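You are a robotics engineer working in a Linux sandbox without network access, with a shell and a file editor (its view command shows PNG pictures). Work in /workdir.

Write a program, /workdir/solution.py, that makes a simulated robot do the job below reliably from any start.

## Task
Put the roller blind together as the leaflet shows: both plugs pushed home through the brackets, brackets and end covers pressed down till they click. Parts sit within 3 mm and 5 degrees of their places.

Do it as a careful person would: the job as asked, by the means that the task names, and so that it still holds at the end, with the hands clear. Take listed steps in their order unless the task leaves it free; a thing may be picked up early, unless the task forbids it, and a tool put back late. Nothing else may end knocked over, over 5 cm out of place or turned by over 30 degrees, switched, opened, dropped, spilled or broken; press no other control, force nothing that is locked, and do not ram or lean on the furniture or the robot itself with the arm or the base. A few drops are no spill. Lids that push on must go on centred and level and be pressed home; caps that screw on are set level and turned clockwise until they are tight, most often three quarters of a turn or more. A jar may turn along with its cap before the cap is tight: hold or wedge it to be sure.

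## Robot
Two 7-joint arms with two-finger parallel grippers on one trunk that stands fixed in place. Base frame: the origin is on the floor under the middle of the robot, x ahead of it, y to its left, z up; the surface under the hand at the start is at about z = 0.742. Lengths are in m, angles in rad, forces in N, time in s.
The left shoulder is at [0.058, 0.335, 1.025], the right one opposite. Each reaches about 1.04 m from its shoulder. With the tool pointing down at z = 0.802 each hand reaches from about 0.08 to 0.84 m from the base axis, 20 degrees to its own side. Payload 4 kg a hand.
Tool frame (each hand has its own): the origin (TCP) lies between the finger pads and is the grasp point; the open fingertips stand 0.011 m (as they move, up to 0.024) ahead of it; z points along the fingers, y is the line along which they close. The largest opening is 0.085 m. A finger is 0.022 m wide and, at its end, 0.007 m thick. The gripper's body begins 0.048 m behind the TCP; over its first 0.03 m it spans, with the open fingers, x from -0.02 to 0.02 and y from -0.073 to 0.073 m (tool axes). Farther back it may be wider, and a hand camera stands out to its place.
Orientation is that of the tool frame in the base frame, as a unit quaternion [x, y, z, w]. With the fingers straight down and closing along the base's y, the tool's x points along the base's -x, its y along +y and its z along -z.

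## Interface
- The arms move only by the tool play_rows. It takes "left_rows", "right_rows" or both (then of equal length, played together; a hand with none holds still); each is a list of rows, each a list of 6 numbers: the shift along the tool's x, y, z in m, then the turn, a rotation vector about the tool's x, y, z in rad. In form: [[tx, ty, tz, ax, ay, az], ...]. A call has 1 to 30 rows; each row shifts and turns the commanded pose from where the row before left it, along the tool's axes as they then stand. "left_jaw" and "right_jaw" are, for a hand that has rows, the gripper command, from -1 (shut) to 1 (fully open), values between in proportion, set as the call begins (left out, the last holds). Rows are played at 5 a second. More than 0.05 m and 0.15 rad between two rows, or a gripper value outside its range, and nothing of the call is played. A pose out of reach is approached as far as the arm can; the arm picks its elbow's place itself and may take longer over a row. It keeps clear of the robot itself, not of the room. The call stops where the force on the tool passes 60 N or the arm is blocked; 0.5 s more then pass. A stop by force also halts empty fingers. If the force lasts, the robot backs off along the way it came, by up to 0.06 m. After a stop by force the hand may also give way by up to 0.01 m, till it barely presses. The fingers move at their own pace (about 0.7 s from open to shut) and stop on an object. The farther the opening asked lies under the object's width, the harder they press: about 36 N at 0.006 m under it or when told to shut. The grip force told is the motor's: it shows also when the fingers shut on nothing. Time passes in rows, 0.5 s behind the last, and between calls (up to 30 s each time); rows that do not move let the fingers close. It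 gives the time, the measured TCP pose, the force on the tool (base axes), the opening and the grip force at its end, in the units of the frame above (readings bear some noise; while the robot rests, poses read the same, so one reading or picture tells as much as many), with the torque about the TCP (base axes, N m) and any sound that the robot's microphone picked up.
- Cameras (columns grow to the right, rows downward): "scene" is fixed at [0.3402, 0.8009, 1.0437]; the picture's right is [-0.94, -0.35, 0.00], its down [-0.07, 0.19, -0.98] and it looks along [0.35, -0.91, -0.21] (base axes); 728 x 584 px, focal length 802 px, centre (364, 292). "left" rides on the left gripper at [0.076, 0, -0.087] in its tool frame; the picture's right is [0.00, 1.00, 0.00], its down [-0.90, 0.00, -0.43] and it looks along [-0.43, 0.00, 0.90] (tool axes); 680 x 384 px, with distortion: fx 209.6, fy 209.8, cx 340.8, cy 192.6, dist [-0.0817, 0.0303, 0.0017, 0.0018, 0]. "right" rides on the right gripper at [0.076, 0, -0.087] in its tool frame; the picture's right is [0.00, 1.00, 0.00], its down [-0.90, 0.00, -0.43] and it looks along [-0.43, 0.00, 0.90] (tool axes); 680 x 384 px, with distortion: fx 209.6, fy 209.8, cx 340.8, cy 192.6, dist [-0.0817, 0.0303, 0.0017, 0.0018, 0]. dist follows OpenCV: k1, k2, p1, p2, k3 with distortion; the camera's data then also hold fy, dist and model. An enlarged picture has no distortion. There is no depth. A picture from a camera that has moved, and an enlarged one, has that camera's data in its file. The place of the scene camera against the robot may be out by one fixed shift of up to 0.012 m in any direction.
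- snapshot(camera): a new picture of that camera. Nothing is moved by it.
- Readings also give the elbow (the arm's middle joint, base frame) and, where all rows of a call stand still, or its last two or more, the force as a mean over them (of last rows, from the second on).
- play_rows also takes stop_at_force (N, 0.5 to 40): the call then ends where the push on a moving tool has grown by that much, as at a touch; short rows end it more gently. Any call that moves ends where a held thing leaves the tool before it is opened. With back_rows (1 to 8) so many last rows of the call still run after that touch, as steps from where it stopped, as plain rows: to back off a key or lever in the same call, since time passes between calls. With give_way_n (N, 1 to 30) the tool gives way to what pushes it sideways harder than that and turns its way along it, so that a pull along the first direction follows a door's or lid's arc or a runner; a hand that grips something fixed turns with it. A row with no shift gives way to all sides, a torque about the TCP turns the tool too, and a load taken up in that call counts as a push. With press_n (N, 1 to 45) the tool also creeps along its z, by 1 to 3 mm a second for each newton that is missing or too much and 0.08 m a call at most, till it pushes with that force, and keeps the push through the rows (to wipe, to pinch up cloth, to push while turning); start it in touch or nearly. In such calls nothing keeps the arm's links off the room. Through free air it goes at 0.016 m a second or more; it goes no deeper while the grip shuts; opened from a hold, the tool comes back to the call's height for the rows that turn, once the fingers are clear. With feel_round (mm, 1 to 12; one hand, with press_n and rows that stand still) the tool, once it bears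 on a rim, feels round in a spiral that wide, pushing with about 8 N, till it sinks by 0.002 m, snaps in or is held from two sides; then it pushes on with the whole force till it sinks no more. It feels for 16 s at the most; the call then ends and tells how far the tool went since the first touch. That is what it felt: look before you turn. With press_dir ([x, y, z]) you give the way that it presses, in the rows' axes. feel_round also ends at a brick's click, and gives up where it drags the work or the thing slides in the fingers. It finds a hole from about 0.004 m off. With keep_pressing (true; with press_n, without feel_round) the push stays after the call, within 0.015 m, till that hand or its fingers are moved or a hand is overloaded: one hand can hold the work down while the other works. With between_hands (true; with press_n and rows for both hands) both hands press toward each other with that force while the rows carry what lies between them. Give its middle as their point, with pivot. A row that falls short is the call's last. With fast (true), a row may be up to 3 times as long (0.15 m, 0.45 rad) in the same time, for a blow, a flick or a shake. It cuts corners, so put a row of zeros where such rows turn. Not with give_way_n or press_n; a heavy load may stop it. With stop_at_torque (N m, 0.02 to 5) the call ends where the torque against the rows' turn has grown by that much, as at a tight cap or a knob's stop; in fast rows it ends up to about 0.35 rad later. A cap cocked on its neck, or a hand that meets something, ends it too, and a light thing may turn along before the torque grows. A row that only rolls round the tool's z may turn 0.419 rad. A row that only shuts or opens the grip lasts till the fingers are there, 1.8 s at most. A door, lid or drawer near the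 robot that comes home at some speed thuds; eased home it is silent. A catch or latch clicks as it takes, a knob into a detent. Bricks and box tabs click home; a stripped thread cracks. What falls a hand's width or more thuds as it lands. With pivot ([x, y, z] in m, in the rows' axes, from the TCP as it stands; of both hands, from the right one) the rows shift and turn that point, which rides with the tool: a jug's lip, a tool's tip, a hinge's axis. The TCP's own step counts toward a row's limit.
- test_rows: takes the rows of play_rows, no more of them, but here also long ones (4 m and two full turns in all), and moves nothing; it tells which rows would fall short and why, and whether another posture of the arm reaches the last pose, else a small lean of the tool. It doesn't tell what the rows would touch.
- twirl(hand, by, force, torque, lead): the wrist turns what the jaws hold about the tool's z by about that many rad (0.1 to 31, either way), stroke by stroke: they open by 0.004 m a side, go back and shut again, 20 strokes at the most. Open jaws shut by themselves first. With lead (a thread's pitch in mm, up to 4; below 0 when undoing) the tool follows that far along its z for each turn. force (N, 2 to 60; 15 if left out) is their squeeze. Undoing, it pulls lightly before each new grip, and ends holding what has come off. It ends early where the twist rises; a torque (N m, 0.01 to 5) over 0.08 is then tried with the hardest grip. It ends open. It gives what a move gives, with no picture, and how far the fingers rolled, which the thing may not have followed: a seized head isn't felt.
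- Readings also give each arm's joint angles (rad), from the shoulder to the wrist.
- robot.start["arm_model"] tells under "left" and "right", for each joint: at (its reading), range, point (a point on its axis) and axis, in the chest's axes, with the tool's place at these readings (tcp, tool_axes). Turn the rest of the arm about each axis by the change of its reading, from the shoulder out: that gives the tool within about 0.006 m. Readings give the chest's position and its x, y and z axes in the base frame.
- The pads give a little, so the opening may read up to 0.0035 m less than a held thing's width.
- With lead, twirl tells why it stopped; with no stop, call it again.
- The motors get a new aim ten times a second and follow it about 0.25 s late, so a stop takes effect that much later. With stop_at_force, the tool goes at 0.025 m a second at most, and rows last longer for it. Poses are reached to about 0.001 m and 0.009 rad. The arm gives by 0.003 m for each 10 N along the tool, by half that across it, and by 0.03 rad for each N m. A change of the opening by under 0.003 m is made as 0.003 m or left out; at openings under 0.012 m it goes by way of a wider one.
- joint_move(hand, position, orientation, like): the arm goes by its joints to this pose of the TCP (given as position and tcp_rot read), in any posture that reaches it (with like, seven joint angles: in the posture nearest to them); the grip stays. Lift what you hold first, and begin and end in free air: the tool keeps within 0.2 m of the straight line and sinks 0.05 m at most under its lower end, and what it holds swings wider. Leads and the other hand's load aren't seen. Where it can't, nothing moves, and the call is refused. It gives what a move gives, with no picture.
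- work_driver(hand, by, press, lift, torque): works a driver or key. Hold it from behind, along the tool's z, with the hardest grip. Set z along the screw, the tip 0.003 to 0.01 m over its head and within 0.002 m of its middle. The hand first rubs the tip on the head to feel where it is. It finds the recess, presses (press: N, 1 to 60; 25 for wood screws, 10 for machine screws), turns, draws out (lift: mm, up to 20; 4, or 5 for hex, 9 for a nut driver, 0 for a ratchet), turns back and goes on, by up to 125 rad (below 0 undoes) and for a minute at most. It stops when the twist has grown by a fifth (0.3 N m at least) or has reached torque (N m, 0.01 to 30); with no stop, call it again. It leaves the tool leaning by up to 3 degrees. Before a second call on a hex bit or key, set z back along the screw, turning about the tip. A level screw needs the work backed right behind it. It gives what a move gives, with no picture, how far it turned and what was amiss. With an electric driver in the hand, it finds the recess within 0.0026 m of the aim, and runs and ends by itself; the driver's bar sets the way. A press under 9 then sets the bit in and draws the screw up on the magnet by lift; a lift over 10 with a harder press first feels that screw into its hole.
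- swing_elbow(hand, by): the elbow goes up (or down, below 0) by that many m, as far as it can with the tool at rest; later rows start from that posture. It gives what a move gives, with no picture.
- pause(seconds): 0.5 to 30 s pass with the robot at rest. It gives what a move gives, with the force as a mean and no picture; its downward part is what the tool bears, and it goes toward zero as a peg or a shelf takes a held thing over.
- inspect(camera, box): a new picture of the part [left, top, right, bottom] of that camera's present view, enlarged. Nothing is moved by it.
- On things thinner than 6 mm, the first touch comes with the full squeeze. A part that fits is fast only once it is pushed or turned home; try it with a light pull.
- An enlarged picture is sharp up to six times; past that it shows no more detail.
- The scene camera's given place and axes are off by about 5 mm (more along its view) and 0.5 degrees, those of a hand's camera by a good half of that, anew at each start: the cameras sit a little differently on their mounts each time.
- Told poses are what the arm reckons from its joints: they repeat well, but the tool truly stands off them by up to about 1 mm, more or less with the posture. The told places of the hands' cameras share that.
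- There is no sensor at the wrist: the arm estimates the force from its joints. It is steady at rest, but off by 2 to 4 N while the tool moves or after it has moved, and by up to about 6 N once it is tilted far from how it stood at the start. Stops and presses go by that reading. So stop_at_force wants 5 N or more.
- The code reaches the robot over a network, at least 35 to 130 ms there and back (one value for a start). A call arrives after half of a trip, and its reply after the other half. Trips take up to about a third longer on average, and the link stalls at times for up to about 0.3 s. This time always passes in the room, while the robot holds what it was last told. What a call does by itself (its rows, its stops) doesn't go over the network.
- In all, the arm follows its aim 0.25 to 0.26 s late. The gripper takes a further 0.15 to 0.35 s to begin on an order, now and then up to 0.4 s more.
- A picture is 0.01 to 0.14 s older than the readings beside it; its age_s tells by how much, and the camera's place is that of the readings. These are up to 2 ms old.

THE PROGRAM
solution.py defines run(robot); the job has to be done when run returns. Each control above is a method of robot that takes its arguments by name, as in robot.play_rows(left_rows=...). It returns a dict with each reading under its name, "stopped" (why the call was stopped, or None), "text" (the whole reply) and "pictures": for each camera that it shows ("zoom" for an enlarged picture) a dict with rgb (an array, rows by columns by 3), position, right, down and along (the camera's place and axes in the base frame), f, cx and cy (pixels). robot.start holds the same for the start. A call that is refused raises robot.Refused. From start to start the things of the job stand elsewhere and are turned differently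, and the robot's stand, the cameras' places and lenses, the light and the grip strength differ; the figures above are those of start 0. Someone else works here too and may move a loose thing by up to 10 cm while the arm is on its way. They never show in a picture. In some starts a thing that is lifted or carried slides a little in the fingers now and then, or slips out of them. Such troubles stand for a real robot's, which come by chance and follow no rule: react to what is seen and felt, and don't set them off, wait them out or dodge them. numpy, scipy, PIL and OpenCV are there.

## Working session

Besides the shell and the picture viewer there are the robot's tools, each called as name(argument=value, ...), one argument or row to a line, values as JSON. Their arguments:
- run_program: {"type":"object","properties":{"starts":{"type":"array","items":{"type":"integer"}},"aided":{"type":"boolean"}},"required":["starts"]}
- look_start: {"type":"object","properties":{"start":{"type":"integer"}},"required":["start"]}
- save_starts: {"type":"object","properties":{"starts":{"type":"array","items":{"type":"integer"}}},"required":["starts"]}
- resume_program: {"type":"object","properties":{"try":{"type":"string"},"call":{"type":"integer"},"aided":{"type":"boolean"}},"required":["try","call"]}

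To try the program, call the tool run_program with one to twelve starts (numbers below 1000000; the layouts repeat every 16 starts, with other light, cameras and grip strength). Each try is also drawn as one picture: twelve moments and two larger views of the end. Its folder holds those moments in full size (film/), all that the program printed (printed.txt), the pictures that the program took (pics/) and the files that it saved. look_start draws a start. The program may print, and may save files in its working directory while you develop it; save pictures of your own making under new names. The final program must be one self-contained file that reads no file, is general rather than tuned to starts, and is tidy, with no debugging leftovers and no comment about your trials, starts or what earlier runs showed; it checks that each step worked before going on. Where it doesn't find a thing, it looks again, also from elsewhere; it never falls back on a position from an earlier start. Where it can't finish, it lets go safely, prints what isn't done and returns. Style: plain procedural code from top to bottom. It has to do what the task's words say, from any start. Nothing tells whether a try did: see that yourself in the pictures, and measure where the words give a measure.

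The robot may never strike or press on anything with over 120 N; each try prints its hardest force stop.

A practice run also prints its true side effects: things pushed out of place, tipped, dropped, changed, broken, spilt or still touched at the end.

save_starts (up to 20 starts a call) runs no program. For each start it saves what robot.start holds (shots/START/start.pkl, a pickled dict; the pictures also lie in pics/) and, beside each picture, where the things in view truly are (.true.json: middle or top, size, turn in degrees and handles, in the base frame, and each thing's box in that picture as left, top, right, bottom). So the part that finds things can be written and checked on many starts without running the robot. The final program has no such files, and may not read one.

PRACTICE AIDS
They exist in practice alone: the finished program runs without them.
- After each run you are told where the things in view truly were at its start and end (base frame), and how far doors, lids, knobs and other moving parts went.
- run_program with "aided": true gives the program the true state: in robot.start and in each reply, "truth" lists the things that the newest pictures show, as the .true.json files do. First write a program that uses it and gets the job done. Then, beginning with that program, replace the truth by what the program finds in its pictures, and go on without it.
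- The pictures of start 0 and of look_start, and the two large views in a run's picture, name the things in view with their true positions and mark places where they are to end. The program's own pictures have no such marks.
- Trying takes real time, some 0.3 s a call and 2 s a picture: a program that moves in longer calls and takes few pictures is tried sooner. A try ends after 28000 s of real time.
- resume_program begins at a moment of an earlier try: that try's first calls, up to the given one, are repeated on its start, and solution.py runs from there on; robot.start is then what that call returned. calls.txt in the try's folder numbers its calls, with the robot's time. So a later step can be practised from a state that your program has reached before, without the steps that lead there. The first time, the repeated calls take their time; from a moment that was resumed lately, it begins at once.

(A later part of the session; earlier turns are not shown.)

```bash
cd /workdir; sed -n 1,520p solution.py
```

```text
"""Puts the roller blind together: brackets, roller, spring plug, idle plug, end covers.

Parts are found by fitting their edges to enlarged pictures of the hand cameras. Poses are
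4 x 4 matrices in the base frame, lengths are in m, angles in rad and forces in N.
"""
import functools
import itertools
from types import SimpleNamespace as Record

import cv2
import numpy as np
from scipy import linalg, ndimage
from scipy.spatial.transform import Rotation

MM = 0.001
DEG = np.pi / 180
X, Y, Z = np.eye(3)
HANDS = ("left", "right")
OTHER = {"left": "right", "right": "left"}
SIDE = {"left": 1, "right": -1}


class Failed(Exception):
    """A step could not be done."""


class NoWay(Failed):
    """An arm could not get to a pose."""


# Pictures that show nothing of use can leave a search or a fit without data.
TROUBLES = (Failed, ValueError, IndexError, cv2.error)


# ---------------------------------------------------------------- geometry

def rot(vector):
    return Rotation.from_rotvec(vector).as_matrix()


def rotvec(matrix):
    return Rotation.from_matrix(matrix).as_rotvec()


def frame(place=(0, 0, 0), axes=np.eye(3)):
    pose = np.eye(4)
    pose[:3, :3], pose[:3, 3] = axes, place
    return pose


def inv(pose):
    return frame(-pose[:3, :3].T @ pose[:3, 3], pose[:3, :3].T)


def apply(pose, points):
    return np.asarray(points) @ pose[:3, :3].T + pose[:3, 3]


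def shifted(pose, by):
    return frame(pose[:3, 3] + by, pose[:3, :3])


def unit(vectors):
    return vectors / (np.linalg.norm(vectors, axis=-1, keepdims=True) + 1e-12)


def wrap(angle):
    return (angle + np.pi) % (2 * np.pi) - np.pi


def heading(vector):
    return np.arctan2(vector[1], vector[0])


def level(pose):
    return frame(pose[:3, 3], rot(heading(pose[:3, 0]) * Z))


def centre(item):
    return apply(item.pose, (item.form.points.min(axis=0) + item.form.points.max(axis=0)) / 2)


def apart(a, b):
    """The distance and the angle between two poses."""
    return np.linalg.norm(a[:3, 3] - b[:3, 3]), np.linalg.norm(rotvec(a[:3, :3].T @ b[:3, :3]))


# ---------------------------------------------------------------- the robot

SHOULDERS = {hand: np.array([0.058, 0.335 * SIDE[hand], 1.025]) for hand in HANDS}
UPPER_ARM, FOREARM, WRIST_TO_TOOL, TRUNK_CLEARANCE = 0.4208, 0.3143, 0.3095, 0.11
JOINT_LIMITS = np.array([3.054, 2.199, 3.054, 2.531, 3.054, 2.042, 3.054])
WIDEST = 0.085
NOMINAL_TABLE = 0.742
CAMERA = frame((0.076, 0, -0.087), rot(-25.5 * DEG * Y) @ rot(90 * DEG * Z))
PIXEL_MIDDLE = 0.5
STILL = [0.0] * 6

state = Record()


# ---------------------------------------------------------------- shapes of the parts

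def loft(rings, caps=(True, True)):
    """Edges of the skin over polygons that follow each other along x.

    An edge is (start, end, normal of one face, normal of the other). Polygons that run
    counter-clockwise in y and z make a body, clockwise ones a hole.
    """
    rings = np.array(rings, float)
    ahead = np.roll(rings, -1, axis=1)
    faces = unit(np.cross(ahead[:-1] - rings[:-1], rings[1:] - rings[:-1]))
    edges = []
    for j in range(rings.shape[1]):
        sides = [-X, *faces[:, j], X]
        for i in range(len(rings)):
            if (i > 0 or caps[0]) and (i < len(rings) - 1 or caps[1]):
                edges.append((rings[i, j], ahead[i, j], sides[i], sides[i + 1]))
            if i > 0:
                edges.append((rings[i - 1, j], rings[i, j], faces[i - 1, j - 1], faces[i - 1, j]))
    return edges


def prism(outline, start, end, caps=(True, True)):
    return loft([[(x, *corner) for corner in outline] for x in (start, end)], caps)


def circle(radius, height=0.0):
    angles = np.arange(40) * np.pi / 20
    return np.c_[radius * np.cos(angles), height + radius * np.sin(angles)]


def lathe(profile, caps=(True, True)):
    return loft([[(x, *corner) for corner in circle(radius)] for x, radius in profile], caps)


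def block(low, high):
    return prism([(low[1], low[2]), (high[1], low[2]), (high[1], high[2]), (low[1], high[2])], low[0], high[0])


def brick(low, high):
    """A convex solid: the normals and the offsets of its faces."""
    return np.r_[np.eye(3), -np.eye(3)], np.r_[high, np.negative(low)]


def drum(start, end, radius):
    normals = np.c_[np.zeros(20), circle(1.0)[::2]]
    return np.r_[normals, [X, -X]], np.r_[np.full(20, 0.987 * radius), end, -start]


def shape(edges, solids, spacing=2.0):
    """Points along the edges, and the solids that may hide them. Takes mm, gives m."""
    rows = []
    for start, end, first, second in edges:
        length = np.linalg.norm(end - start)
        count = max(1, round(length / spacing + 0.01))
        rows += [np.r_[start + (end - start) * (k + 0.5) / count, (end - start) / length, first, second, length / count]
                 for k in range(count)]
    return packed(np.array(rows) * ([MM] * 3 + [1] * 9 + [MM]),
                  [(normals, offsets * MM) for normals, offsets in solids])


def packed(rows, solids):
    return Record(rows=rows, points=rows[:, :3], tangents=rows[:, 3:6], first=rows[:, 6:9], second=rows[:, 9:12],
                  lengths=rows[:, 12], sharp=np.sum(rows[:, 6:9] * rows[:, 9:12], axis=1) < 0.8, solids=solids)


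def joined(pieces):
    """One shape out of shapes at poses."""
    rows = [np.c_[apply(pose, form.points), form.rows[:, 3:12] @ np.kron(np.eye(3), pose[:3, :3].T), form.lengths]
            for form, pose in pieces]
    return packed(np.vstack(rows), [(normals @ pose[:3, :3].T, offsets + normals @ pose[:3, :3].T @ pose[:3, 3])
                                    for form, pose in pieces for normals, offsets in form.solids])


def rail_shape(length=200.0, width=28.0, height=12.0, slot=174.6, slot_x=3.5, slot_y=18.5):
    """Origin in the middle of the top face, x along the rail."""
    edges = block((-length, -width, -height), (length, width, 0))
    for x in (-slot, slot):
        corners = np.array([(x - slot_x, -slot_y, 0), (x + slot_x, -slot_y, 0), (x + slot_x, slot_y, 0),
                            (x - slot_x, slot_y, 0)])
        edges += [(corners[k - 1], corners[k], Z, Z) for k in range(4)]
    return shape(edges, [brick((-length, -width, -height), (length, width, 0))])


def bracket_shape(thick=3.0, width=21.7, height=44.7, wide=20.0, narrow=10.9, hole=13.5, axis=23.0, tab=18.0,
                  depth=8.0):
    """Origin in the middle between its shoulders, x through the hole, y toward the widely rounded corner."""
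    halves = [[(tab, -depth), (tab, 0), (width, 0)] + [(width - r + r * np.cos(a), height - r + r * np.sin(a))
                                                       for a in np.linspace(0, np.pi / 2, 7)] for r in (wide, narrow)]
    edges = prism(halves[0] + [(-y, z) for y, z in halves[1][::-1]], -thick,
                  thick) + prism(circle(hole, axis)[::-1], -thick, thick)
    solids = [brick((-thick, -tab, -depth), (thick, tab, axis - hole)),
              brick((-thick, hole, 0), (thick, width, height - wide)),
              brick((-thick, -width, 0), (thick, -hole, height - narrow)),
              brick((-thick, -hole, axis + hole), (thick, 5, height - 1))]
    return shape(edges, solids, 1.5)


def plug_shape(length, shaft=12.9, head=19.55, thick=12.0, lead=3.0, tip=9.8):
    """Origin in the middle of the head's inner face, x toward the tip."""
    edges = lathe([(-thick, head - 0.8), (0.8 - thick, head), (0, head)])
    edges += lathe([(0, shaft), (length - lead, shaft), (length, tip)], (False, True))
    return shape(edges, [drum(0.8 - thick, 0, head), drum(0, length - lead, shaft)], 1.5)


def roller_shape(length=170.8, cloth=160.0, radius=22.0, tube=14.8):
    """Origin in the middle, x along the tube."""
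    edges = lathe([(-cloth, radius), (cloth, radius)])
    edges += lathe([(-length, tube), (-cloth, tube)]) + lathe([(cloth, tube), (length, tube)])
    return shape(edges, [drum(-cloth, cloth, radius), drum(-length, length, tube)], 2.5)


def cover_shape(thick=11.9, width=25.55, height=25.5, gap=16.0, roof=15.45, wall=2.5, lip=2.5):
    """Origin in the middle, x along the rail, z toward the closed end."""
    half = [(gap, roof), (gap, -height), (width, -height), (width, height)]
    face = half + [(-y, z) for y, z in half[::-1]]
    edges = [edge for edge in prism(face, -thick, thick) if edge[0][0] == edge[1][0] or abs(edge[0][1]) > gap + 1]
    solids = [brick((-thick, -width, height - wall), (thick, width, height))]
    for side in (-1, 1):
        span = sorted((side * (width - wall), side * width))
        solids.append(brick((-thick, span[0], -height), (thick, span[1], height)))
        x = sorted((side * (thick - lip), side * thick))
        solids += [brick((x[0], -width, roof), (x[1], width, height)),
                   brick((x[0], gap, -height), (x[1], width, height)),
                   brick((x[0], -width, -height), (x[1], -gap, height))]
    return shape(edges, solids, 1.5)


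def fingertip(opening):
    """How far the fingertips stand ahead of the TCP."""
    return 0.011 + 0.0533 * (np.sqrt(1 - ((opening / 2 - 0.0052) / 0.057) ** 2) - 0.756)


def pads_shape(opening, width=11.0, thick=6.5, length=37.5, corner=5.0):
    """Both finger pads, in the tool's frame."""
    half, tip = opening / 2 / MM, fingertip(opening) / MM
    side = [(width, tip - length)] + [(width - corner * (1 - np.cos(a)), tip - corner * (1 - np.sin(a)))
                                      for a in np.linspace(0, np.pi / 2, 7)]
    spans = (-half - thick, -half), (half, half + thick)
    edges = [edge for span in spans for edge in prism(side + [(-y, z) for y, z in side[::-1]], *span)]
    solids = [brick((low, -width, tip - length), (high, width, tip - corner)) for low, high in spans]
    pads = shape([edge for edge in edges if max(edge[0][2], edge[1][2]) > tip - length + 1], solids, 1.5)
    return joined([(pads, frame(axes=rot(np.pi / 2 * Z)))])


@functools.cache
def hand_boxes(opening):
    """Boxes (lowest and highest corner, in the tool's axes) that hold the fingers, gripper, camera and wrist."""
    tip, half = fingertip(opening) / MM, opening / 2 / MM
    knuckle = max(half + 30, 62)
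    finger = [((-11, half, tip - 38), (11, half + 7.5, tip)), ((-7.5, half + 7, tip - 46), (7.5, half + 13, tip - 12)),
              ((-19.5, half - 1, tip - 60), (19.5, half + 13, tip - 45)),
              ((-14, half + 10, tip - 62), (14, half + 31, tip - 47)),
              ((-20, max(half - 15, 1), -50), (20, knuckle, tip - 60)), ((-20, 0, -80), (20, knuckle, -48))]
    mirrored = [((low[0], -high[1], low[2]), (high[0], -low[1], high[2])) for low, high in finger]
    bulk = [((-40, -45, -160), (40, 45, -80)), ((-48, -48, -330), (48, 48, -160)), ((-64, -22, -130), (-30, 22, -80)),
            ((40, -48, -185), (80, 48, -145)), ((45, -22, -125), (102, 22, -74))]
    return np.array(finger + mirrored + bulk) * MM


RAIL, BRACKET, ROLLER, COVER = rail_shape(), bracket_shape(), roller_shape(), cover_shape()
SPRING_PLUG, IDLE_PLUG = plug_shape(55.0), plug_shape(28.0)
RAIL_TOP = np.array([(x, y, z) for x in range(-150, 151, 6) for y, z in ((-14, 4), (0, 0), (14, 4))]) * MM
SUNK_BRACKET = packed(BRACKET.rows[BRACKET.points[:, 2] > 0.1 * MM], BRACKET.solids)


# ---------------------------------------------------------------- fitting shapes to pictures

def make_view(hand, picture, hiders):
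    """An enlarged picture as brightness and two colour contrasts, with its camera."""
    level = np.float32(state.lens[hand]["rgb"].mean())
    logs = np.log(cv2.GaussianBlur(picture["rgb"].astype(np.float32), (0, 0), 0.8 if level > 30 else 1.2) * 95 / level
                  + 12)
    red, green, blue = np.moveaxis(logs, 2, 0)
    image = np.dstack([logs.mean(axis=2), 3 * (blue - (red + green) / 2), 2 * (red - green)])
    axes = Rotation.from_matrix(np.array([picture["right"], picture["down"], picture["along"]]).T).as_matrix()
    return Record(hand=hand, image=image, told=frame(picture["position"], axes), f=picture["f"],
                  centre=np.array([picture["cx"], picture["cy"]]) - PIXEL_MIDDLE, shift=np.eye(4), hiders=hiders)


def camera_of(view):
    return view.told @ state.mount[view.hand] @ view.shift


def pixels(view, points):
    """Where points given in the camera's axes lie in the picture."""
    return points[..., :2] / np.maximum(points[..., 2:], 1e-3) * view.f + view.centre


def sample(image, where):
    flat = where.reshape(-1, 2).astype(np.float32)
    grid = np.pad(flat, ((0, -len(flat) % 512), (0, 0))).reshape(-1, 512, 2)
    values = cv2.remap(image, grid, None, cv2.INTER_LINEAR, borderMode=cv2.BORDER_REPLICATE)
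    return values.reshape(-1, *image.shape[2:])[:len(flat)].reshape(*where.shape[:-1], *image.shape[2:])


def in_picture(view, where, margin):
    return np.all((where > margin) & (where < np.array(view.image.shape[1::-1]) - 1 - margin), axis=-1)


def hidden(points, eye, solids, margin):
    """Which points lie behind one of the solids, these grown by margin."""
    covered = np.zeros(len(points), bool)
    for normals, offsets in solids:
        room = offsets + margin - points @ normals.T
        rate = (eye - points) @ normals.T
        crossing = room / np.where(np.abs(rate) < 1e-12, 1e-12, rate)
        enter = np.where(rate < 0, crossing, 0).max(axis=1)
        leave = np.where(rate >= 0, crossing, 1).min(axis=1)
        covered |= np.maximum(enter, 0) < np.minimum(leave, 1)
    return covered


def outline(form, pose, view, hiders=None):
    """The edge points of a shape that face the camera, with their outward normals in the picture.

    With hiders (solids, their pose, a margin), only those in the picture and not behind these.
    """
    camera = camera_of(view)
    to_camera = inv(camera) @ pose
    eye = inv(to_camera)[:3, 3]
    sight = unit(eye - form.points)
    first, second = np.sum(sight * form.first, axis=1), np.sum(sight * form.second, axis=1)
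    rim = first * second < 0
    seen = apply(to_camera, form.points)
    crease, marking = form.sharp & (np.minimum(first, second) > 0), (first == second) & (first > 0.1)
    keep = (rim | crease | marking) & (seen[:, 2] > 0.03)
    index = np.flatnonzero(keep & (in_picture(view, pixels(view, seen), 4) | (hiders is None)))
    index = index[~hidden(form.points[index], eye, form.solids, -0.15 * MM)]
    for solids, place, margin in hiders or []:
        index = index[~hidden(apply(inv(place) @ pose, form.points[index]), apply(inv(place), camera[:3, 3]), solids,
                              margin)]
    across = np.cross(sight[index], form.tangents[index])
    lengths = form.lengths[index] * np.linalg.norm(across, axis=1)
    across *= np.where(np.sum(across * (form.first + form.second)[index], axis=1) < 0, -1, 1)[:, None]
    normals = unit((across @ to_camera[:3, :3].T)[:, :2])
    return Record(index=index, seen=seen[index], where=pixels(view, seen[index]), normals=normals,
                  lengths=lengths, rim=rim[index])


def find_edges(item, view, tolerance, others):
    """Looks across each edge of a body for the edge in the picture, about tolerance far."""
    edge = outline(item.form, item.pose, view,
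                   view.hiders + [(other.form.solids, other.pose, 0.3 * MM) for other in others])
    if len(edge.index) < 5:
        return None
    scale = view.f / np.median(edge.seen[:, 2])
    spread = max(tolerance * scale, 1.0)
    steps = np.arange(-int(2 * spread + 3), int(2 * spread + 3) + 1)
    along = edge.normals[:, ::-1] * [1, -1] * max(0.35 * MM * scale, 0.7)
    where = edge.where[:, None] + steps[None, :, None] * edge.normals[:, None]
    profile = sum(sample(view.image, where + k * along[:, None]) for k in (-1, 0, 1)) / 3
    slope = np.linalg.norm(np.gradient(ndimage.gaussian_filter1d(profile, 0.6 + 0.06 * spread, axis=1), axis=1), axis=2)
    slope *= in_picture(view, where, 1)
    left, middle, right = slope[:, :-2], slope[:, 1:-1], slope[:, 2:]
    peaks = (middle >= left) * (middle > right)
    merit = peaks * middle ** 2 / (middle + 0.08) ** 1.5 * np.exp(-0.5 * (steps[1:-1] / spread) ** 2)
    rows, best = np.arange(len(merit)), merit.argmax(axis=1)
    left, middle, right = left[rows, best], middle[rows, best], right[rows, best]
    offset = steps[1:-1][best] + np.clip(0.5 * (right - left) / np.maximum(2 * middle - left - right, 1e-6), -1, 1)
    target = edge.where + offset[:, None] * edge.normals
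    edge.planes = unit(np.c_[edge.normals, -np.sum(edge.normals * (target - view.centre), axis=1) / view.f])
    edge.strength = (merit.max(axis=1) > 0) * middle ** 2 / (middle ** 2 + 0.025 ** 2)
    edge.noise = np.hypot(0.15 * MM, 0.5 / scale)
    edge.miss = np.abs(offset) / scale
    return edge


def body(form, pose, spread, axes=np.eye(3)):
    """A shape that may lie spread far from a pose, along and about the given axes."""
    return Record(form=form, pose=pose, spread=np.array(spread), axes=axes)


def fit(bodies, views, start, mount_play=0.0):
    """Moves bodies till their edges lie on those in the views, looking about start far for them.

    The first view sets the frame, the others may shift a little against it. With mount_play, the
    mount of the views' camera is corrected too: it may turn, and shift that far as seen at the TCP.
    Each body is given the length of its edges in view and the share of it that was found.
    """
    blocks = [(item.pose, np.kron(np.eye(2), item.axes), item.spread) for item in bodies]
    for view in views:
        view.shift = np.eye(4)
        slack = 1e-3 if view is views[0] else 1 if view.hand == views[0].hand else 3
        blocks.append((np.eye(4), np.eye(6), slack * np.repeat([0.5 * MM, 0.06 * DEG], 3)))
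    calibrate = [views[0].hand] if mount_play else []
    about_tcp = np.eye(6)
    about_tcp[3:, :3] = np.cross(np.eye(3), inv(CAMERA)[:3, 3])
    blocks += [(state.mount[hand], about_tcp, np.repeat([mount_play, 0.4 * DEG], 3)) for hand in calibrate]
    prior = linalg.block_diag(*[basis @ np.diag(spread ** -2) @ basis.T for _, basis, spread in blocks])
    tolerances = [start * 0.6 ** k for k in range(12) if start * 0.6 ** k > 0.35 * MM] + [0.35 * MM] * 2
    for tolerance in tolerances:
        found = [(i, j, edge) for i, item in enumerate(bodies) for j, view in enumerate(views)
                 if (edge := find_edges(item, view, tolerance, [other for other in bodies if other is not item]))]
        for _ in range(3):
            poses = [item.pose for item in bodies] + [view.shift
                                                      for view in views] + [state.mount[hand] for hand in calibrate]
            errors = [np.r_[now[:3, 3] - then[:3, 3], rotvec(now[:3, :3] @ then[:3, :3].T)]
                      for now, (then, _, _) in zip(poses, blocks)]
            normal, pull = prior.copy(), prior @ np.concatenate(errors)
            for i, j, edge in found:
                camera, pose = camera_of(views[j]), bodies[i].pose
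                arms = bodies[i].form.points[edge.index] @ pose[:3, :3].T
                seen = apply(inv(camera), arms + pose[:3, 3])
                miss = np.sum(seen * edge.planes, axis=1)
                planes = edge.planes @ camera[:3, :3].T
                rates = np.zeros((len(miss), len(blocks), 6))
                rates[:, i] = np.c_[planes, np.cross(arms, planes)]
                rates[:, len(bodies) + j] = -np.c_[edge.planes, np.cross(seen, edge.planes)]
                if calibrate:
                    rates[:, -1] = rates[:, len(bodies) + j]
                rates = rates.reshape(len(miss), -1)
                weights = edge.strength * edge.lengths / (8 * MM) / edge.noise ** 2
                weights /= (1 + (miss / max(0.8 * tolerance, 1.5 * edge.noise)) ** 2) ** 2
                normal += rates.T @ (rates * weights[:, None])
                pull += rates.T @ (weights * miss)
            steps = -np.linalg.solve(normal, pull).reshape(-1, 6)
            poses = [frame(pose[:3, 3] + step[:3], rot(step[3:]) @ pose[:3, :3]) for pose, step in zip(poses, steps)]
            for item in bodies:
                item.pose = poses.pop(0)
            for view in views:
                view.shift = poses.pop(0)
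            state.mount.update(zip(calibrate, poses))
    for i, item in enumerate(bodies):
        edges = [edge for k, _, edge in found if k == i]
        matched = sum(np.sum(edge.lengths * edge.strength * np.exp(-0.5 * (edge.miss / (2 * edge.noise)) ** 2))
                      for edge in edges)
        item.length = sum(edge.lengths.sum() for edge in edges)
        item.share = matched / max(item.length, 0.03)
    return bodies[0]


# ---------------------------------------------------------------- the parts: how they lie, are held and sit

FULL, HALF = 2 * np.pi, np.pi
GREY_BLUENESS = -0.28
GREY, DARK = [(-0.9, 2), (0.4, 9), (-0.7, 0.15)], [(-9, -0.3), (0.5, 9), (-0.7, 0.15)]
BLUE, ORANGE = [(-1.2, 1), (0.9, 9), (-9, 0.05)], [(-2, 0.5), (-99, -0.3), (0.3, 9)]
GREY_OR_BLUE = [(-1.2, 2), (0.4, 9), (-9, 0.15)]
LEFT_END, RIGHT_END = -1, 1
RAIL_HEIGHT, SLOT, BRACKET_SEAT, CRADLE, AXIS = 12 * MM, 174.6 * MM, 1.5 * MM, 22.3 * MM, 24.5 * MM


def rest(form, height, pitch=0.0, roll=0.0, turn=FULL, middle=(0, 0, 0), lay=False):
    """A way to rest on the table: the origin height mm up, the middle over the z axis.
    It looks the same after turn. With lay, the part may be put down that way."""
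    axes = rot(pitch * DEG * Y) @ rot(roll * DEG * X)
    return Record(form=form, pose=frame((height * Z - axes @ middle * [1, 1, 0]) * MM, axes), turn=turn, lay=lay)


def leanings(form, pitches, rolls=1):
    """Ways in which a part may lean on something."""
    middle = (form.points.min(axis=0) + form.points.max(axis=0)) / 2 / MM
    angles = [(pitch, roll) for pitch in pitches
              for roll in np.arange(0, 360, 360 / max(1, round(rolls * np.cos(pitch * DEG))))]
    return [rest(form, -np.min(form.points @ (rot(pitch * DEG * Y) @ rot(roll * DEG * X))[2]) / MM, pitch, roll,
                 middle=middle)
            for pitch, roll in angles]


def grasps(tip, closing, angle, width, opening, seats=True):
    """Two grasps, with the camera on either side. The fingertips end at tip (mm) and point along -z,
    turned by an angle about the line of closing. With seats, the part can be fitted in that grasp."""
    pointing = rot(angle * DEG * closing) @ -Z
    place = np.multiply(tip, MM) - fingertip(width * MM) * pointing
    return [Record(pose=frame(place, np.c_[np.cross(way, pointing), way, pointing]), width=width * MM,
                   opening=opening * MM,
                   give=4 * MM, seats=seats) for way in (closing, -closing)]


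def bracket_grasps():
    found = []
    for angle in (0, 15, -15, 30, -30):
        found += grasps((0, 21 * np.sin(angle * DEG), 38 - 21 * np.cos(angle * DEG)), X, angle, 6, 30)
    for side in (-1, 1):
        found += grasps((side * 7.3, 0, 9), Y, side * 38, 43.4,
                        62) + grasps((-side * 1.2, 0, 13), Y, side * 90, 43.4, 62, False)
        for wall in (-14.8, 14.8):
            found += grasps((-side * 1.2, wall, 23), Y, side * 90, 13.8, 22.5, False)
    return found


def plug_grasps():
    return grasps((-12.5, 0, -7), Y, 0, 39.1, 56) + grasps((-9.5, 0, -7), Y, -45, 39.1,
                                                           56) + grasps((14, 0, -2), Y, 45, 25.8, 56, False)


def cover_grasps():
    found = grasps((0, 0, -3), Y, 0, 51.1, 70)
    for angle in (38, 65, 90, 115, 135, 147):
        tip = (11 * abs(np.cos(angle * DEG)) - 9, 0, -6 * np.cos(angle * DEG))
        found += grasps(tip, Y, angle, 51.1, 70, angle < 45)
    return found + grasps((0, 11, 11), X, -45, 23.8, 45, False)


ROLLS = [frame(axes=rot(angle * DEG * X)) for angle in range(0, 360, 10)]
SAME, TURNED = np.eye(4), frame(axes=rot(np.pi * Z))
PITCHES = np.linspace(-90, 90, 9)
KINDS = {
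    "bracket": Record(form=BRACKET, radius=0.025, colour=DARK, twins=[SAME], grasps=bracket_grasps(),
                      rests=[rest(SUNK_BRACKET, 13.8)]
                      + [rest(BRACKET, 3, pitch, middle=18 * Z, lay=True) for pitch in (90, -90)],
                      leanings=leanings(BRACKET, PITCHES, 14)),
    "roller": Record(form=ROLLER, radius=0.17, colour=BLUE, twins=ROLLS + [TURNED @ roll for roll in ROLLS],
                     grasps=grasps((0, 0, -9), Y, 0, 44, 66)[:1],
                     rests=[rest(ROLLER, height, turn=HALF) for height in (28, 22)],
                     leanings=leanings(ROLLER, (0, 3, 6, 10))),
    "spring plug": Record(form=SPRING_PLUG, radius=0.035, colour=ORANGE, twins=ROLLS, grasps=plug_grasps(),
                          rests=[rest(SPRING_PLUG, 19.4, 7.3, middle=20 * X, lay=True),
                                 rest(SPRING_PLUG, 12, -90, turn=0.1), rest(SPRING_PLUG, 55, 90, turn=0.1)],
                          leanings=leanings(SPRING_PLUG, range(-75, 76, 15))),
    "idle plug": Record(form=IDLE_PLUG, radius=0.025, colour=GREY, twins=ROLLS, grasps=plug_grasps(),
                        rests=[rest(IDLE_PLUG, 18.9, 14.9, middle=8 * X, lay=True),
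                               rest(IDLE_PLUG, 12, -90, turn=0.1), rest(IDLE_PLUG, 28, 90, turn=0.1)],
                        leanings=leanings(IDLE_PLUG, range(-75, 76, 15))),
    "cover": Record(form=COVER, radius=0.03, colour=GREY, twins=[SAME, TURNED], grasps=cover_grasps(),
                    rests=[rest(COVER, 11.9, 90, lay=True), rest(COVER, 25.5, turn=HALF, lay=True),
                           rest(COVER, 25.5, 0, 90), rest(COVER, 25.5, 0, 180, HALF)],
                    leanings=leanings(COVER, PITCHES[4:], 16)),
```

```bash
cd /workdir; sed -n 520,1000p solution.py
```

```text
                    leanings=leanings(COVER, PITCHES[4:], 16)),
}
STEPS = [("bracket", LEFT_END), ("bracket", RIGHT_END), ("roller", 0), ("spring plug", LEFT_END),
         ("idle plug", RIGHT_END),
         ("cover", LEFT_END), ("cover", RIGHT_END)]


def on_rail():
    """The steps whose parts are on the rail, the last one perhaps not yet secured."""
    return STEPS[:len(state.fitted) + state.placed]


def seat_of(name, end):
    """Where a part belongs, in the rail's frame: x toward the robot's right, y away from the robot."""
    if name == "bracket":
        return frame((end * SLOT, 0, BRACKET_SEAT))
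    if name == "roller":
        left, right = (AXIS if plug in on_rail() else CRADLE for plug in STEPS[3:5])
        return frame((left + right) / 2 * Z, rot((left - right) / (2 * SLOT) * Y))
    if name == "cover":
        return frame((end * (SLOT + 6 * MM), 0, 25.5 * MM))
    return frame((end * (SLOT + 3 * MM), 0, AXIS)) @ (SAME if end == LEFT_END else TURNED)


def way_out(name, end):
    """The direction in which a part leaves its seat, in the rail's axes, and how far the seat still guides it."""
    return (end * X, KINDS[name].form.points[:, 0].max()) if "plug" in name else (Z, 0.01)


def in_its_seat(place):
    """Whether the part of the present step, with its middle at a place, is in its seat or partly so."""
    name, end = STEPS[len(state.fitted)]
    outward, most = way_out(name, end)
    off = apply(inv(state.rail), place) - centre(Record(form=KINDS[name].form, pose=seat_of(name, end)))
    return np.linalg.norm(off - np.clip(off @ outward, 0, most) * outward) < 4 * MM


def assembly():
    """The rail with the parts that have been fitted to it."""
    return joined([(RAIL, SAME)] + [(KINDS[name].form, seat_of(name, end)) for name, end in state.fitted])


# ---------------------------------------------------------------- moving the arms

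CARRY = 0.14


def act(name, **arguments):
    """Calls the robot, counts the clips heard to click in or pop out, and notices when the held part is gone."""
    reply = getattr(state.robot, name)(**arguments)
    if "left_position" in reply:
        state.reading = reply
    heard = " ".join(line for line in reply["text"].splitlines() if line.startswith("heard"))
    state.clicks += heard.count("snap") + heard.count("click") - heard.count("pop")
    if "left the tool" in reply["text"]:
        state.reading = state.robot.pause(seconds=1.5)
    if state.grip is not None and gap(state.grip.hand) < state.grip.empty + 2 * MM:
        lost, state.grip = state.grip, None
        state.last_seen[lost.name] = centre(Record(form=lost.form, pose=tool(lost.hand) @ lost.held))
        state.placed = in_its_seat(state.last_seen[lost.name])
        raise Failed(f"the {lost.name} slipped out of the fingers")
    return reply


def tool(hand):
    return frame(state.reading[f"{hand}_position"], Rotation.from_quat(state.reading[f"{hand}_tcp_rot"]).as_matrix())


def joints_of(hand):
    return np.array(state.reading[f"{hand}_joint angles"])


def gap(hand):
    return max(round(state.reading[f"{hand}_finger_gap"], 4), 0.0)


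def holds(hand):
    return state.grip is not None and state.grip.hand == hand


def upright(yaw, lean=0.0, toward=0.0):
    """Tool axes with the camera's side at the heading yaw, the fingers leaning from straight down toward a heading."""
    return rot(lean * np.array([np.sin(toward), -np.cos(toward), 0])) @ rot(yaw * Z) @ np.diag([1.0, -1, -1])


def euler(axes, bent_back=False):
    """Angles about z, y and z again of a stack of rotations."""
    sign = -1 if bent_back else 1
    return np.c_[np.arctan2(sign * axes[:, 1, 2], sign * axes[:, 0, 2]),
                 sign * np.arccos(np.clip(axes[:, 2, 2], -1, 1)),
                 np.arctan2(sign * axes[:, 2, 1], -sign * axes[:, 2, 0])]


def arm_at(hand, joints):
    """Points along the arm from the shoulder to the fingers, and the tool's pose, at joint angles."""
    side = SIDE[hand]
    angles = joints * [-side, 1, side, 1, side, 1, side]
    upper = Rotation.from_euler("ZYZ", angles[:3]).as_matrix()
    fore = upper @ rot(angles[3] * Y)
    axes = fore @ Rotation.from_euler("ZYZ", angles[4:]).as_matrix() @ np.diag([-1.0, -1, 1])
    chain = np.cumsum([SHOULDERS[hand], UPPER_ARM * upper[:, 2], FOREARM * fore[:, 2], WRIST_TO_TOOL * axes[:, 2]],
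                      axis=0)
    pose = frame(chain[-1], axes)
    return np.vstack([*np.linspace(chain[:-1], chain[1:] - 0.02 * axes[:, 2], 6), apply(pose, (0.05, 0, -0.1))]), pose


def posture(hand, pose, near=None):
    """The easiest joint angles for a tool pose, if asked near others, and their cost (inf when out of reach)."""
    side = SIDE[hand]
    reach = pose[:3, 3] - WRIST_TO_TOOL * pose[:3, 2] - SHOULDERS[hand]
    distance = np.linalg.norm(reach)
    if not 0.27 < distance < UPPER_ARM + FOREARM - 0.008:
        return None, np.inf
    along = reach / distance
    ahead = (distance ** 2 + UPPER_ARM ** 2 - FOREARM ** 2) / (2 * distance)
    sideways = unit(np.cross(Z, along))
    swivel = np.radians(np.arange(-30, 61, 10))
    out = np.cos(swivel)[:, None] * np.cross(along, sideways) + side * np.sin(swivel)[:, None] * sideways
    upper = (ahead * along + np.sqrt(UPPER_ARM ** 2 - ahead ** 2) * out) / UPPER_ARM
    fore = unit(reach - UPPER_ARM * upper)
    hinge = unit(np.cross(upper, fore))
    shoulder = euler(np.stack([np.cross(hinge, upper), hinge, upper], axis=2))
    elbow = np.arccos(np.sum(upper * fore, axis=1))
    wrist = np.stack([np.cross(hinge, fore), hinge, fore], axis=1) @ pose[:3, :3] @ np.diag([-1.0, -1, 1])
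    joints = np.vstack([np.c_[shoulder, elbow, euler(wrist, back)]
                        for back in (False, True)]) * [-side, 1, side, 1, side, 1, side]
    room = (JOINT_LIMITS - np.abs(joints)).min(axis=1)
    cost = (0.4 * np.tile(swivel - 0.15, 2) ** 2 + 0.15 * joints[:, 4] ** 2 + 0.03 * joints[:, 6] ** 2
            + 3 * np.maximum(0.45 - np.abs(joints[:, 5]), 0) + 4 * np.maximum(0.5 - room, 0)
            + 2 * np.maximum(0.7 - joints[:, 3], 0) + 40 * max(TRUNK_CLEARANCE - reach[0], 0)
            + np.where(room < 0.12, np.inf, 0))
    best = np.argmin(cost if near is None else cost + np.sum((joints - near) ** 2, axis=1))
    return joints[best], cost[best]


def hand_points(opening):
    """The corners of the hand's boxes."""
    boxes = hand_boxes(opening)
    return np.concatenate([boxes[:, pick, range(3)] for pick in itertools.product((0, 1), repeat=3)])


def headroom(points):
    """How far points stand above the table and what may be on it."""
    return points[:, 2] - state.table - state.heights[cells_of(points)]


def known_points(but=None):
    """Points on the assembly and on the loose parts."""
    if state.rail is None:
        return np.zeros((0, 3))
    items = [Record(form=assembly(), pose=state.rail)] + [part for part in loose_parts() if part is not but]
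    points = np.vstack([apply(state.rail, RAIL_TOP)] + [apply(item.pose, item.form.points) for item in items])
    return points[np.unique((points / 0.007).round(), axis=0, return_index=True)[1]]


def effort(hand, pose, opening, obstacles):
    """The cost of a tool pose: an awkward posture, nearness to things on the table, and earlier mishaps there."""
    if pose[2, 2] > -0.3:
        return np.inf
    corners = apply(pose, hand_points(opening))
    if corners[:, 2].min() < state.table + 0.8 * MM:
        return np.inf
    cost = posture(hand, pose)[1]
    if cost == np.inf:
        return cost
    boxes, near = hand_boxes(opening), apply(inv(pose), obstacles)
    near = near[np.all(np.abs(near[:, :2]) < 0.11, axis=1) & (near[:, 2] < 0.03), None]
    depth = np.minimum(near - boxes[:, 0], boxes[:, 1] - near).min(axis=2).max(initial=-1.0)
    crowding = 0.25 - np.linalg.norm((corners - home(OTHER[hand])[:3, 3])[:, :2], axis=1).min()
    mishaps = sum(np.linalg.norm((other - pose)[:2, 3]) < 0.03 and apart(other, pose)[1] < 0.3
                  for other in state.mishaps[hand])
    return (cost + 0.3 * posture(hand, shifted(pose, 0.06 * Z))[1] + 20 * max(crowding, 0) + 1.2 * mishaps
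            + 40 * max(0.005 - headroom(corners).min(), 0) + 300 * max(depth + 0.002, 0) + 1500 * max(depth - 0.001, 0))


def arm_gap(hand, joints):
    """How near the arm's middle line would be to the other arm's."""
    own, other = arm_at(hand, joints)[0], arm_at(OTHER[hand], joints_of(OTHER[hand]))[0]
    return np.linalg.norm(own[:, None] - other, axis=2).min()


def rows_between(start, goal, step=0.03):
    turn = rotvec(start[:3, :3].T @ goal[:3, :3])
    way = start[:3, :3].T @ (goal[:3, 3] - start[:3, 3])
    count = max(1, int(np.ceil(max(np.linalg.norm(way) / step, np.linalg.norm(turn) / 0.12))))
    return [np.r_[rot(-turn * k / count) @ way / count, turn / count].tolist() for k in range(count)]


def play(hand, rows, **options):
    for first in range(0, len(rows), 30):
        reply = act("play_rows", **{f"{hand}_rows": rows[first:first + 30]}, **options)
        if reply["stopped"]:
            state.aim[hand] = tool(hand)
            break
    return reply


def jaws(hand, opening):
    if abs(gap(hand) - opening) > 3 * MM:
        play(hand, [STILL], **{f"{hand}_jaw": 2 * opening / WIDEST - 1})


def aim(hand):
    """The commanded pose: the last goal while the tool is there, else the pose that is read."""
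    distance, angle = apart(state.aim[hand], tool(hand))
    return state.aim[hand] if distance < 2.5 * MM and angle < 1.2 * DEG else tool(hand)


def glide(hand, goal, step=0.03, **options):
    """Moves the tool along a straight line. Tells whether it went all the way."""
    rows = rows_between(aim(hand), goal, step) + [STILL]
    state.aim[hand] = goal
    return not play(hand, rows, **options)["stopped"]


def feel(hand, goal, step, forces=(7, 10, 13)):
    """Moves the tool toward a pose till it bears on something. Tells whether it went all the way.
    The force reading is noisy, so a touch counts only when the firmer pushes end at it too."""
    return any(glide(hand, goal, step, stop_at_force=newtons) for newtons in forces)


def settle(hand, goal):
    """Brings the tool exactly to a pose close by."""
    for _ in range(4):
        distance, angle = apart(tool(hand), goal)
        if distance < 0.25 * MM and angle < 0.3 * DEG:
            break
        glide(hand, aim(hand) @ inv(tool(hand)) @ goal, 0.01)


def raised(hand, pose, height):
    """The pose at a height over the table at least, drawn toward the shoulder if the arm needs that."""
    pose = shifted(pose, max(state.table + height - pose[2, 3], 0) * Z)
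    inward = unit((SHOULDERS[hand] - pose[:3, 3]) * [1, 1, 0])
    options = [shifted(pose, by * inward) for by in np.arange(0, 0.2, 0.01)]
    return min(options, key=lambda option: posture(hand, option)[1] + 12 * apart(option, pose)[0])


def rise(hand):
    """Lifts the hand clear of the things on the table."""
    if tool(hand)[2, 3] < state.table + CARRY - 0.01:
        glide(hand, shifted(tool(hand), min(0.06, state.table + CARRY - tool(hand)[2, 3]) * Z), 0.015)
    if tool(hand)[2, 3] < state.table + CARRY - 0.01:
        glide(hand, raised(hand, tool(hand), CARRY))


def home(hand):
    return frame((0.3, 0.57 * SIDE[hand], state.table + 0.25), upright(0, 0.15))


def hand_and_load(hand, joints):
    """Points on a hand and on what it holds, at joint angles."""
    points = hand_points(gap(hand))
    if holds(hand):
        points = np.r_[points, apply(state.grip.held, state.grip.form.points[::25])]
    return apply(arm_at(hand, joints)[1], points)


def route_risk(hand, stops):
    """How near the hand and its load come to the room and the other arm on the way through postures."""
    risk, stops = 0.0, [joints_of(hand)] + stops
    for start, goal in zip(stops, stops[1:]):
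        for joints in np.linspace(start, goal, 2 + int(np.abs(goal - start).max() / 0.15))[1:]:
            swept = hand_and_load(hand, joints)
            risk = max(risk, 0.03 - headroom(swept).min(), state.table + 0.08 - swept[:, 2].min(),
                       0.13 - arm_gap(hand, joints))
    return risk


def routes_to(hand, goal, like):
    """The safest ways to a tool pose, the best first. Each is a list of poses with their postures."""
    drawn = [shifted(pose, [min(0.45 - pose[0, 3], 0), 0, max(state.table + 0.24 - pose[2, 3], 0)])
             for pose in (tool(hand), goal)]
    routes = []
    for extra, poses in enumerate([[goal], [drawn[0], goal], [drawn[1], goal], [*drawn, goal], [home(hand), goal]]):
        stops, costs = zip(*[posture(hand, pose, joints_of(hand) if pose is drawn[0] else like) for pose in poses])
        if sum(costs) < np.inf:
            routes.append((route_risk(hand, list(stops)) + 0.002 * (extra + sum(costs)), list(zip(poses, stops))))
    if not routes:
        raise Failed(f"the {hand} arm doesn't reach")
    routes.sort(key=lambda route: route[0])
    return [route for risk, route in routes if risk < routes[0][0] + 0.02]


def swing(hand, pose, joints, part, splits=2):
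    """Goes to a posture by the joints, first a part of the way if the whole is refused. Tells whether it arrived."""
    try:
        state.aim[hand] = pose
        act("joint_move", hand=hand, position=pose[:3, 3].tolist(), like=joints.tolist(),
            orientation=Rotation.from_matrix(pose[:3, :3]).as_quat().tolist())
    except state.robot.Refused:
        midway = joints_of(hand) + part * (joints - joints_of(hand))
        if splits == 0 or hand_and_load(hand, midway)[:, 2].min() < state.table + 0.06:
            return False
        return all(swing(hand, *stop, part, splits - 1) for stop in ((arm_at(hand, midway)[1], midway), (pose, joints)))
    return apart(tool(hand), pose)[0] < 0.01


def travel(hand, goal, toward=None):
    """Brings the tool to a pose through free air, in a posture that suits the pose it goes toward next."""
    rise(hand)
    like = posture(hand, goal if toward is None else toward)[0]
    over = raised(hand, goal, CARRY)
    for attempt, part in enumerate((0.5, 0.7, 0.3)):
        routes = routes_to(hand, over, like)
        if all(swing(hand, *stop, part) for stop in routes[attempt % len(routes)]):
            break
    else:
        if apart(tool(hand), over)[1] < 1.7 and route_risk(hand, [posture(hand, over, joints_of(hand))[0]]) <= 0:
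            glide(hand, over)
        if apart(tool(hand), over)[0] > 0.01 or apart(tool(hand), over)[1] > 0.05:
            state.mishaps[hand].append(goal)
            raise NoWay(f"the {hand} arm finds no way")
    if apart(over, goal)[0] > MM and not feel(hand, goal, 0.005, (10, 13)):
        raise Failed(f"the {hand} hand met something on its way down")


def park(hand):
    if apart(tool(hand), home(hand))[0] > 0.02:
        travel(hand, home(hand))


# ---------------------------------------------------------------- looking

def look(hand, point, half):
    """An enlarged view round a point, about half wide to its top and its bottom."""
    lens = state.lens[hand]
    seen = apply(inv(tool(hand) @ CAMERA @ state.mount[hand]), point)
    flat = np.clip(seen[:2] / max(seen[2], 0.01), -1.7, 1.7)
    square = flat @ flat
    middle = lens["f"] * flat * (1 + lens["dist"][0] * square
                                 + lens["dist"][1] * square ** 2) + [lens["cx"], lens["cy"]]
    size = np.array(lens["rgb"].shape[1::-1])
    box = size * np.clip(2 * half * lens["f"] / max(seen[2], 0.01) / size[1], 1 / 6, 1)
    corner = np.clip(middle - box / 2, 0, size - box)
    reply = act("inspect", camera=hand, box=np.r_[corner, corner + box].round().astype(int).tolist())
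    hiders = [([brick(*box) for box in hand_boxes(gap(each))[:-1 if each == hand else None]], tool(each), 0.4 * MM)
              for each in HANDS]
    return make_view(hand, reply["pictures"]["zoom"], hiders)


def viewpoint(hand, point, axes, distance):
    """The tool pose from which the camera sees a point at a distance, leaning outward if the arm needs that."""
    sight = apply(CAMERA, distance * unit(np.array([0, -0.255, 1])))
    outward = unit(np.cross(point - SHOULDERS[hand], Z))
    poses = {lean: frame(point, rot(lean * outward) @ axes) @ frame(-sight) for lean in (0, 0.15, 0.3, 0.45)}
    return poses[min(poses, key=lambda lean: posture(hand, poses[lean])[1] + 3 * lean)]


def best_viewpoint(hand, point, distance, dislike):
    """The best tool pose to see a point from. dislike gives the cost of seeing it from a place."""
    obstacles, best, best_cost = known_points(), None, np.inf
    sights = [rot(azimuth * DEG * Z) @ rot((90 + elevation) * DEG * Y) for azimuth in range(0, 360, 20)
              for elevation in (30, 45, 60, 75)]
    options = sorted(((dislike(point - distance * axes[:, 2]), axes) for axes in sights), key=lambda option: option[0])
    for base, axes in options:
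        if base >= best_cost:
            break
        for roll, aside in itertools.product(range(0, 360, 30), (0, -0.5, 0.5)):
            camera = frame(point - distance * axes[:, 2], axes @ rot(roll * DEG * Z) @ rot(aside * Y - 0.2 * X))
            pose = camera @ inv(CAMERA)
            cost = base + 0.3 * abs(aside) + 30 * max(state.table + 0.1 - pose[2, 3], 0)
            cost += effort(hand, pose, gap(hand), obstacles) if cost < best_cost else np.inf
            if cost < best_cost:
                cost += 40 * max(0.2 - arm_gap(hand, posture(hand, pose)[0]), 0)
                cost += 40 * max(0.04 - headroom(apply(pose, hand_points(gap(hand)))).min(), 0)
            if cost < best_cost:
                best, best_cost = pose, cost
    if best is None:
        raise Failed(f"the {hand} camera finds no place to look from")
    return best


def go_to_see(hand, point, distance, dislike):
    """Brings a hand's camera to see a point, from another place if the arm can't get to the best one."""
    try:
        travel(hand, best_viewpoint(hand, point, distance, dislike))
    except NoWay:
        travel(hand, best_viewpoint(hand, point, distance, dislike))


# ---------------------------------------------------------------- finding things on the table

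CELL = 0.004
MAP = np.stack(np.meshgrid(np.arange(0.1, 1.1, CELL), np.arange(-0.6, 0.8, CELL), indexing="ij"), axis=-1)
ON_TABLE = [8 * MM, 8 * MM, 0.4 * MM, 0.5 * DEG, 0.5 * DEG, 10 * DEG]
LEANING = [8 * MM] * 3 + [15 * DEG] * 3


def add_edge_maps(view):
    """Gives a view the strength of its sharp edges, and that in each of eight directions."""
    across, down = (cv2.Sobel(view.image, cv2.CV_32F, *order, scale=1 / 8) for order in ((1, 0), (0, 1)))
    xx, yy, xy = (np.sum(a * b, axis=2) for a, b in ((across, across), (down, down), (across, down)))
    slope = np.sqrt(np.hypot(xx - yy, 2 * xy))
    sharp = np.maximum(slope - cv2.GaussianBlur(slope, (0, 0), 3), 0)
    angle = np.arctan2(2 * xy, xx - yy) / 2
    grain = cv2.medianBlur(np.clip(slope * 2000, 0, 255).astype(np.uint8), 61) / np.float32(2000)
    least = np.clip(1.8 * grain, 0.016, 0.04 if state.lens[view.hand]["rgb"].mean() > 30 else 0.08)
    view.busy = cv2.dilate(np.float32(cv2.blur(sharp, (3, 3)) > least), np.ones((5, 5)))
    view.directed = np.array([sharp ** 2 / (sharp ** 2 + 0.025 ** 2) * np.cos(angle - k * np.pi / 8) ** 8
                              for k in range(8)])


def cells_of(points):
    return tuple(np.clip(((points[:, :2] - MAP[0, 0]) / CELL).round().astype(int), 0, np.array(MAP.shape[:2]) - 1).T)


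def guess_heights(covered, known):
    """How high unknown things may stand on the covered cells: the wider, the higher, and highest behind the rail."""
    marks = np.zeros(covered.shape, bool)
    for item in known:
        marks[cells_of(apply(item.pose, item.form.points))] = True
    unknown = covered & ~ndimage.binary_fill_holes(ndimage.binary_dilation(marks, iterations=3))
    inward = ndimage.distance_transform_edt(unknown, CELL)
    bulky = ndimage.distance_transform_edt(inward < 0.06, CELL) < 0.06
    behind = MAP[..., 0] > 0.6 if state.rail is None else (MAP - state.rail[:2, 3]) @ state.rail[:2, 1] > 0.05
    return np.minimum(1.7 * inward + 4 * ndimage.distance_transform_edt(bulky, CELL), np.where(behind, 0.27, 0.05))


def map_table(views, known=()):
    """Marks the cells of the table that are bare and those on which something may lie, and takes the table's colour."""
    points = np.dstack([MAP, np.full(MAP.shape[:2], state.table)])
    seen, busy = np.zeros((2, *MAP.shape[:2]), bool)
    for view in views:
        where = pixels(view, apply(inv(camera_of(view)), points))
        inside = in_picture(view, where, 3)
        for solids, place, *_ in view.hiders + [(item.form.solids, item.pose) for item in known]:
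            inside[inside] = ~hidden(apply(inv(place), points[inside]), apply(inv(place), camera_of(view)[:3, 3]),
                                     solids, 4 * MM)
        seen |= inside
        busy |= inside & (sample(view.busy, where) > 0.5)
    specks, _ = ndimage.label(busy, np.ones((3, 3)))
    busy &= np.bincount(specks.ravel())[specks] > 15
    patches, _ = ndimage.label(ndimage.binary_erosion(seen & ~busy, iterations=2))
    bare = ndimage.binary_dilation(patches == np.bincount(patches[patches > 0]).argmax(), iterations=2)
    hull = cv2.convexHull(np.argwhere(bare)[:, ::-1].astype(np.int32))
    top = cv2.fillConvexPoly(np.zeros(bare.shape, np.uint8), hull, 1)
    state.taken = (cv2.dilate(top, np.ones((25, 25))) > 0) & ndimage.binary_dilation(~bare, iterations=3)
    state.bare = bare
    state.heights = guess_heights(~bare, known)
    clear = points[ndimage.binary_erosion(bare, iterations=2)]
    for hand in {view.hand for view in views}:
        spots = [(view, pixels(view, apply(inv(camera_of(view)), clear))) for view in views if view.hand == hand]
        colours = [sample(view.image, where[in_picture(view, where, 3)]) for view, where in spots]
        state.table_colour[hand] = np.median(np.vstack(colours), axis=0)


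def coloured(kind, view):
    """Where a view has a kind's colour. Colours count from the table's, blueness in steps from that to grey."""
    table = state.table_colour[view.hand]
    low, high = np.transpose(kind.colour)
    contrast = (cv2.blur(view.image, (3, 3)) - table) / [1, max(GREY_BLUENESS - table[1], 0.25), 1]
    return cv2.morphologyEx(np.all((contrast > low) & (contrast < high), axis=2).astype(np.float32), cv2.MORPH_OPEN,
                            np.ones((3, 3)))


def lone_patches(mask, view, radius):
    """The patches of a mask that are about as large as a part."""
    _, labels, sizes, _ = cv2.connectedComponentsWithStats(mask.astype(np.uint8))
    extent = sizes[:, 2:4].max(axis=1) / view.f * (camera_of(view)[2, 3] - state.table)
    return mask * ((extent > 0.8 * radius) & (extent < 5 * radius))[labels]


def colour_contrast(kind, item, views):
    """How much more of a kind's colour there is just inside a body's silhouette than outside it."""
    found = [np.zeros(3)]
    for view in views:
        edge = outline(item.form, item.pose, view, view.hiders)
        if edge.rim.any():
            step = edge.normals * view.f * MM / edge.seen[:, 2:]
            inside, outside = sample(coloured(kind, view), np.array([edge.where - 2 * step, edge.where + 4 * step]))
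            found.append((inside - 0.7 * outside)[edge.rim])
    return np.concatenate(found).mean()


def resting(way, place, yaw):
    return frame(place, rot(yaw * Z)) @ way.pose


def on_table(places):
    return np.c_[places, np.full(len(places), state.table)]
```

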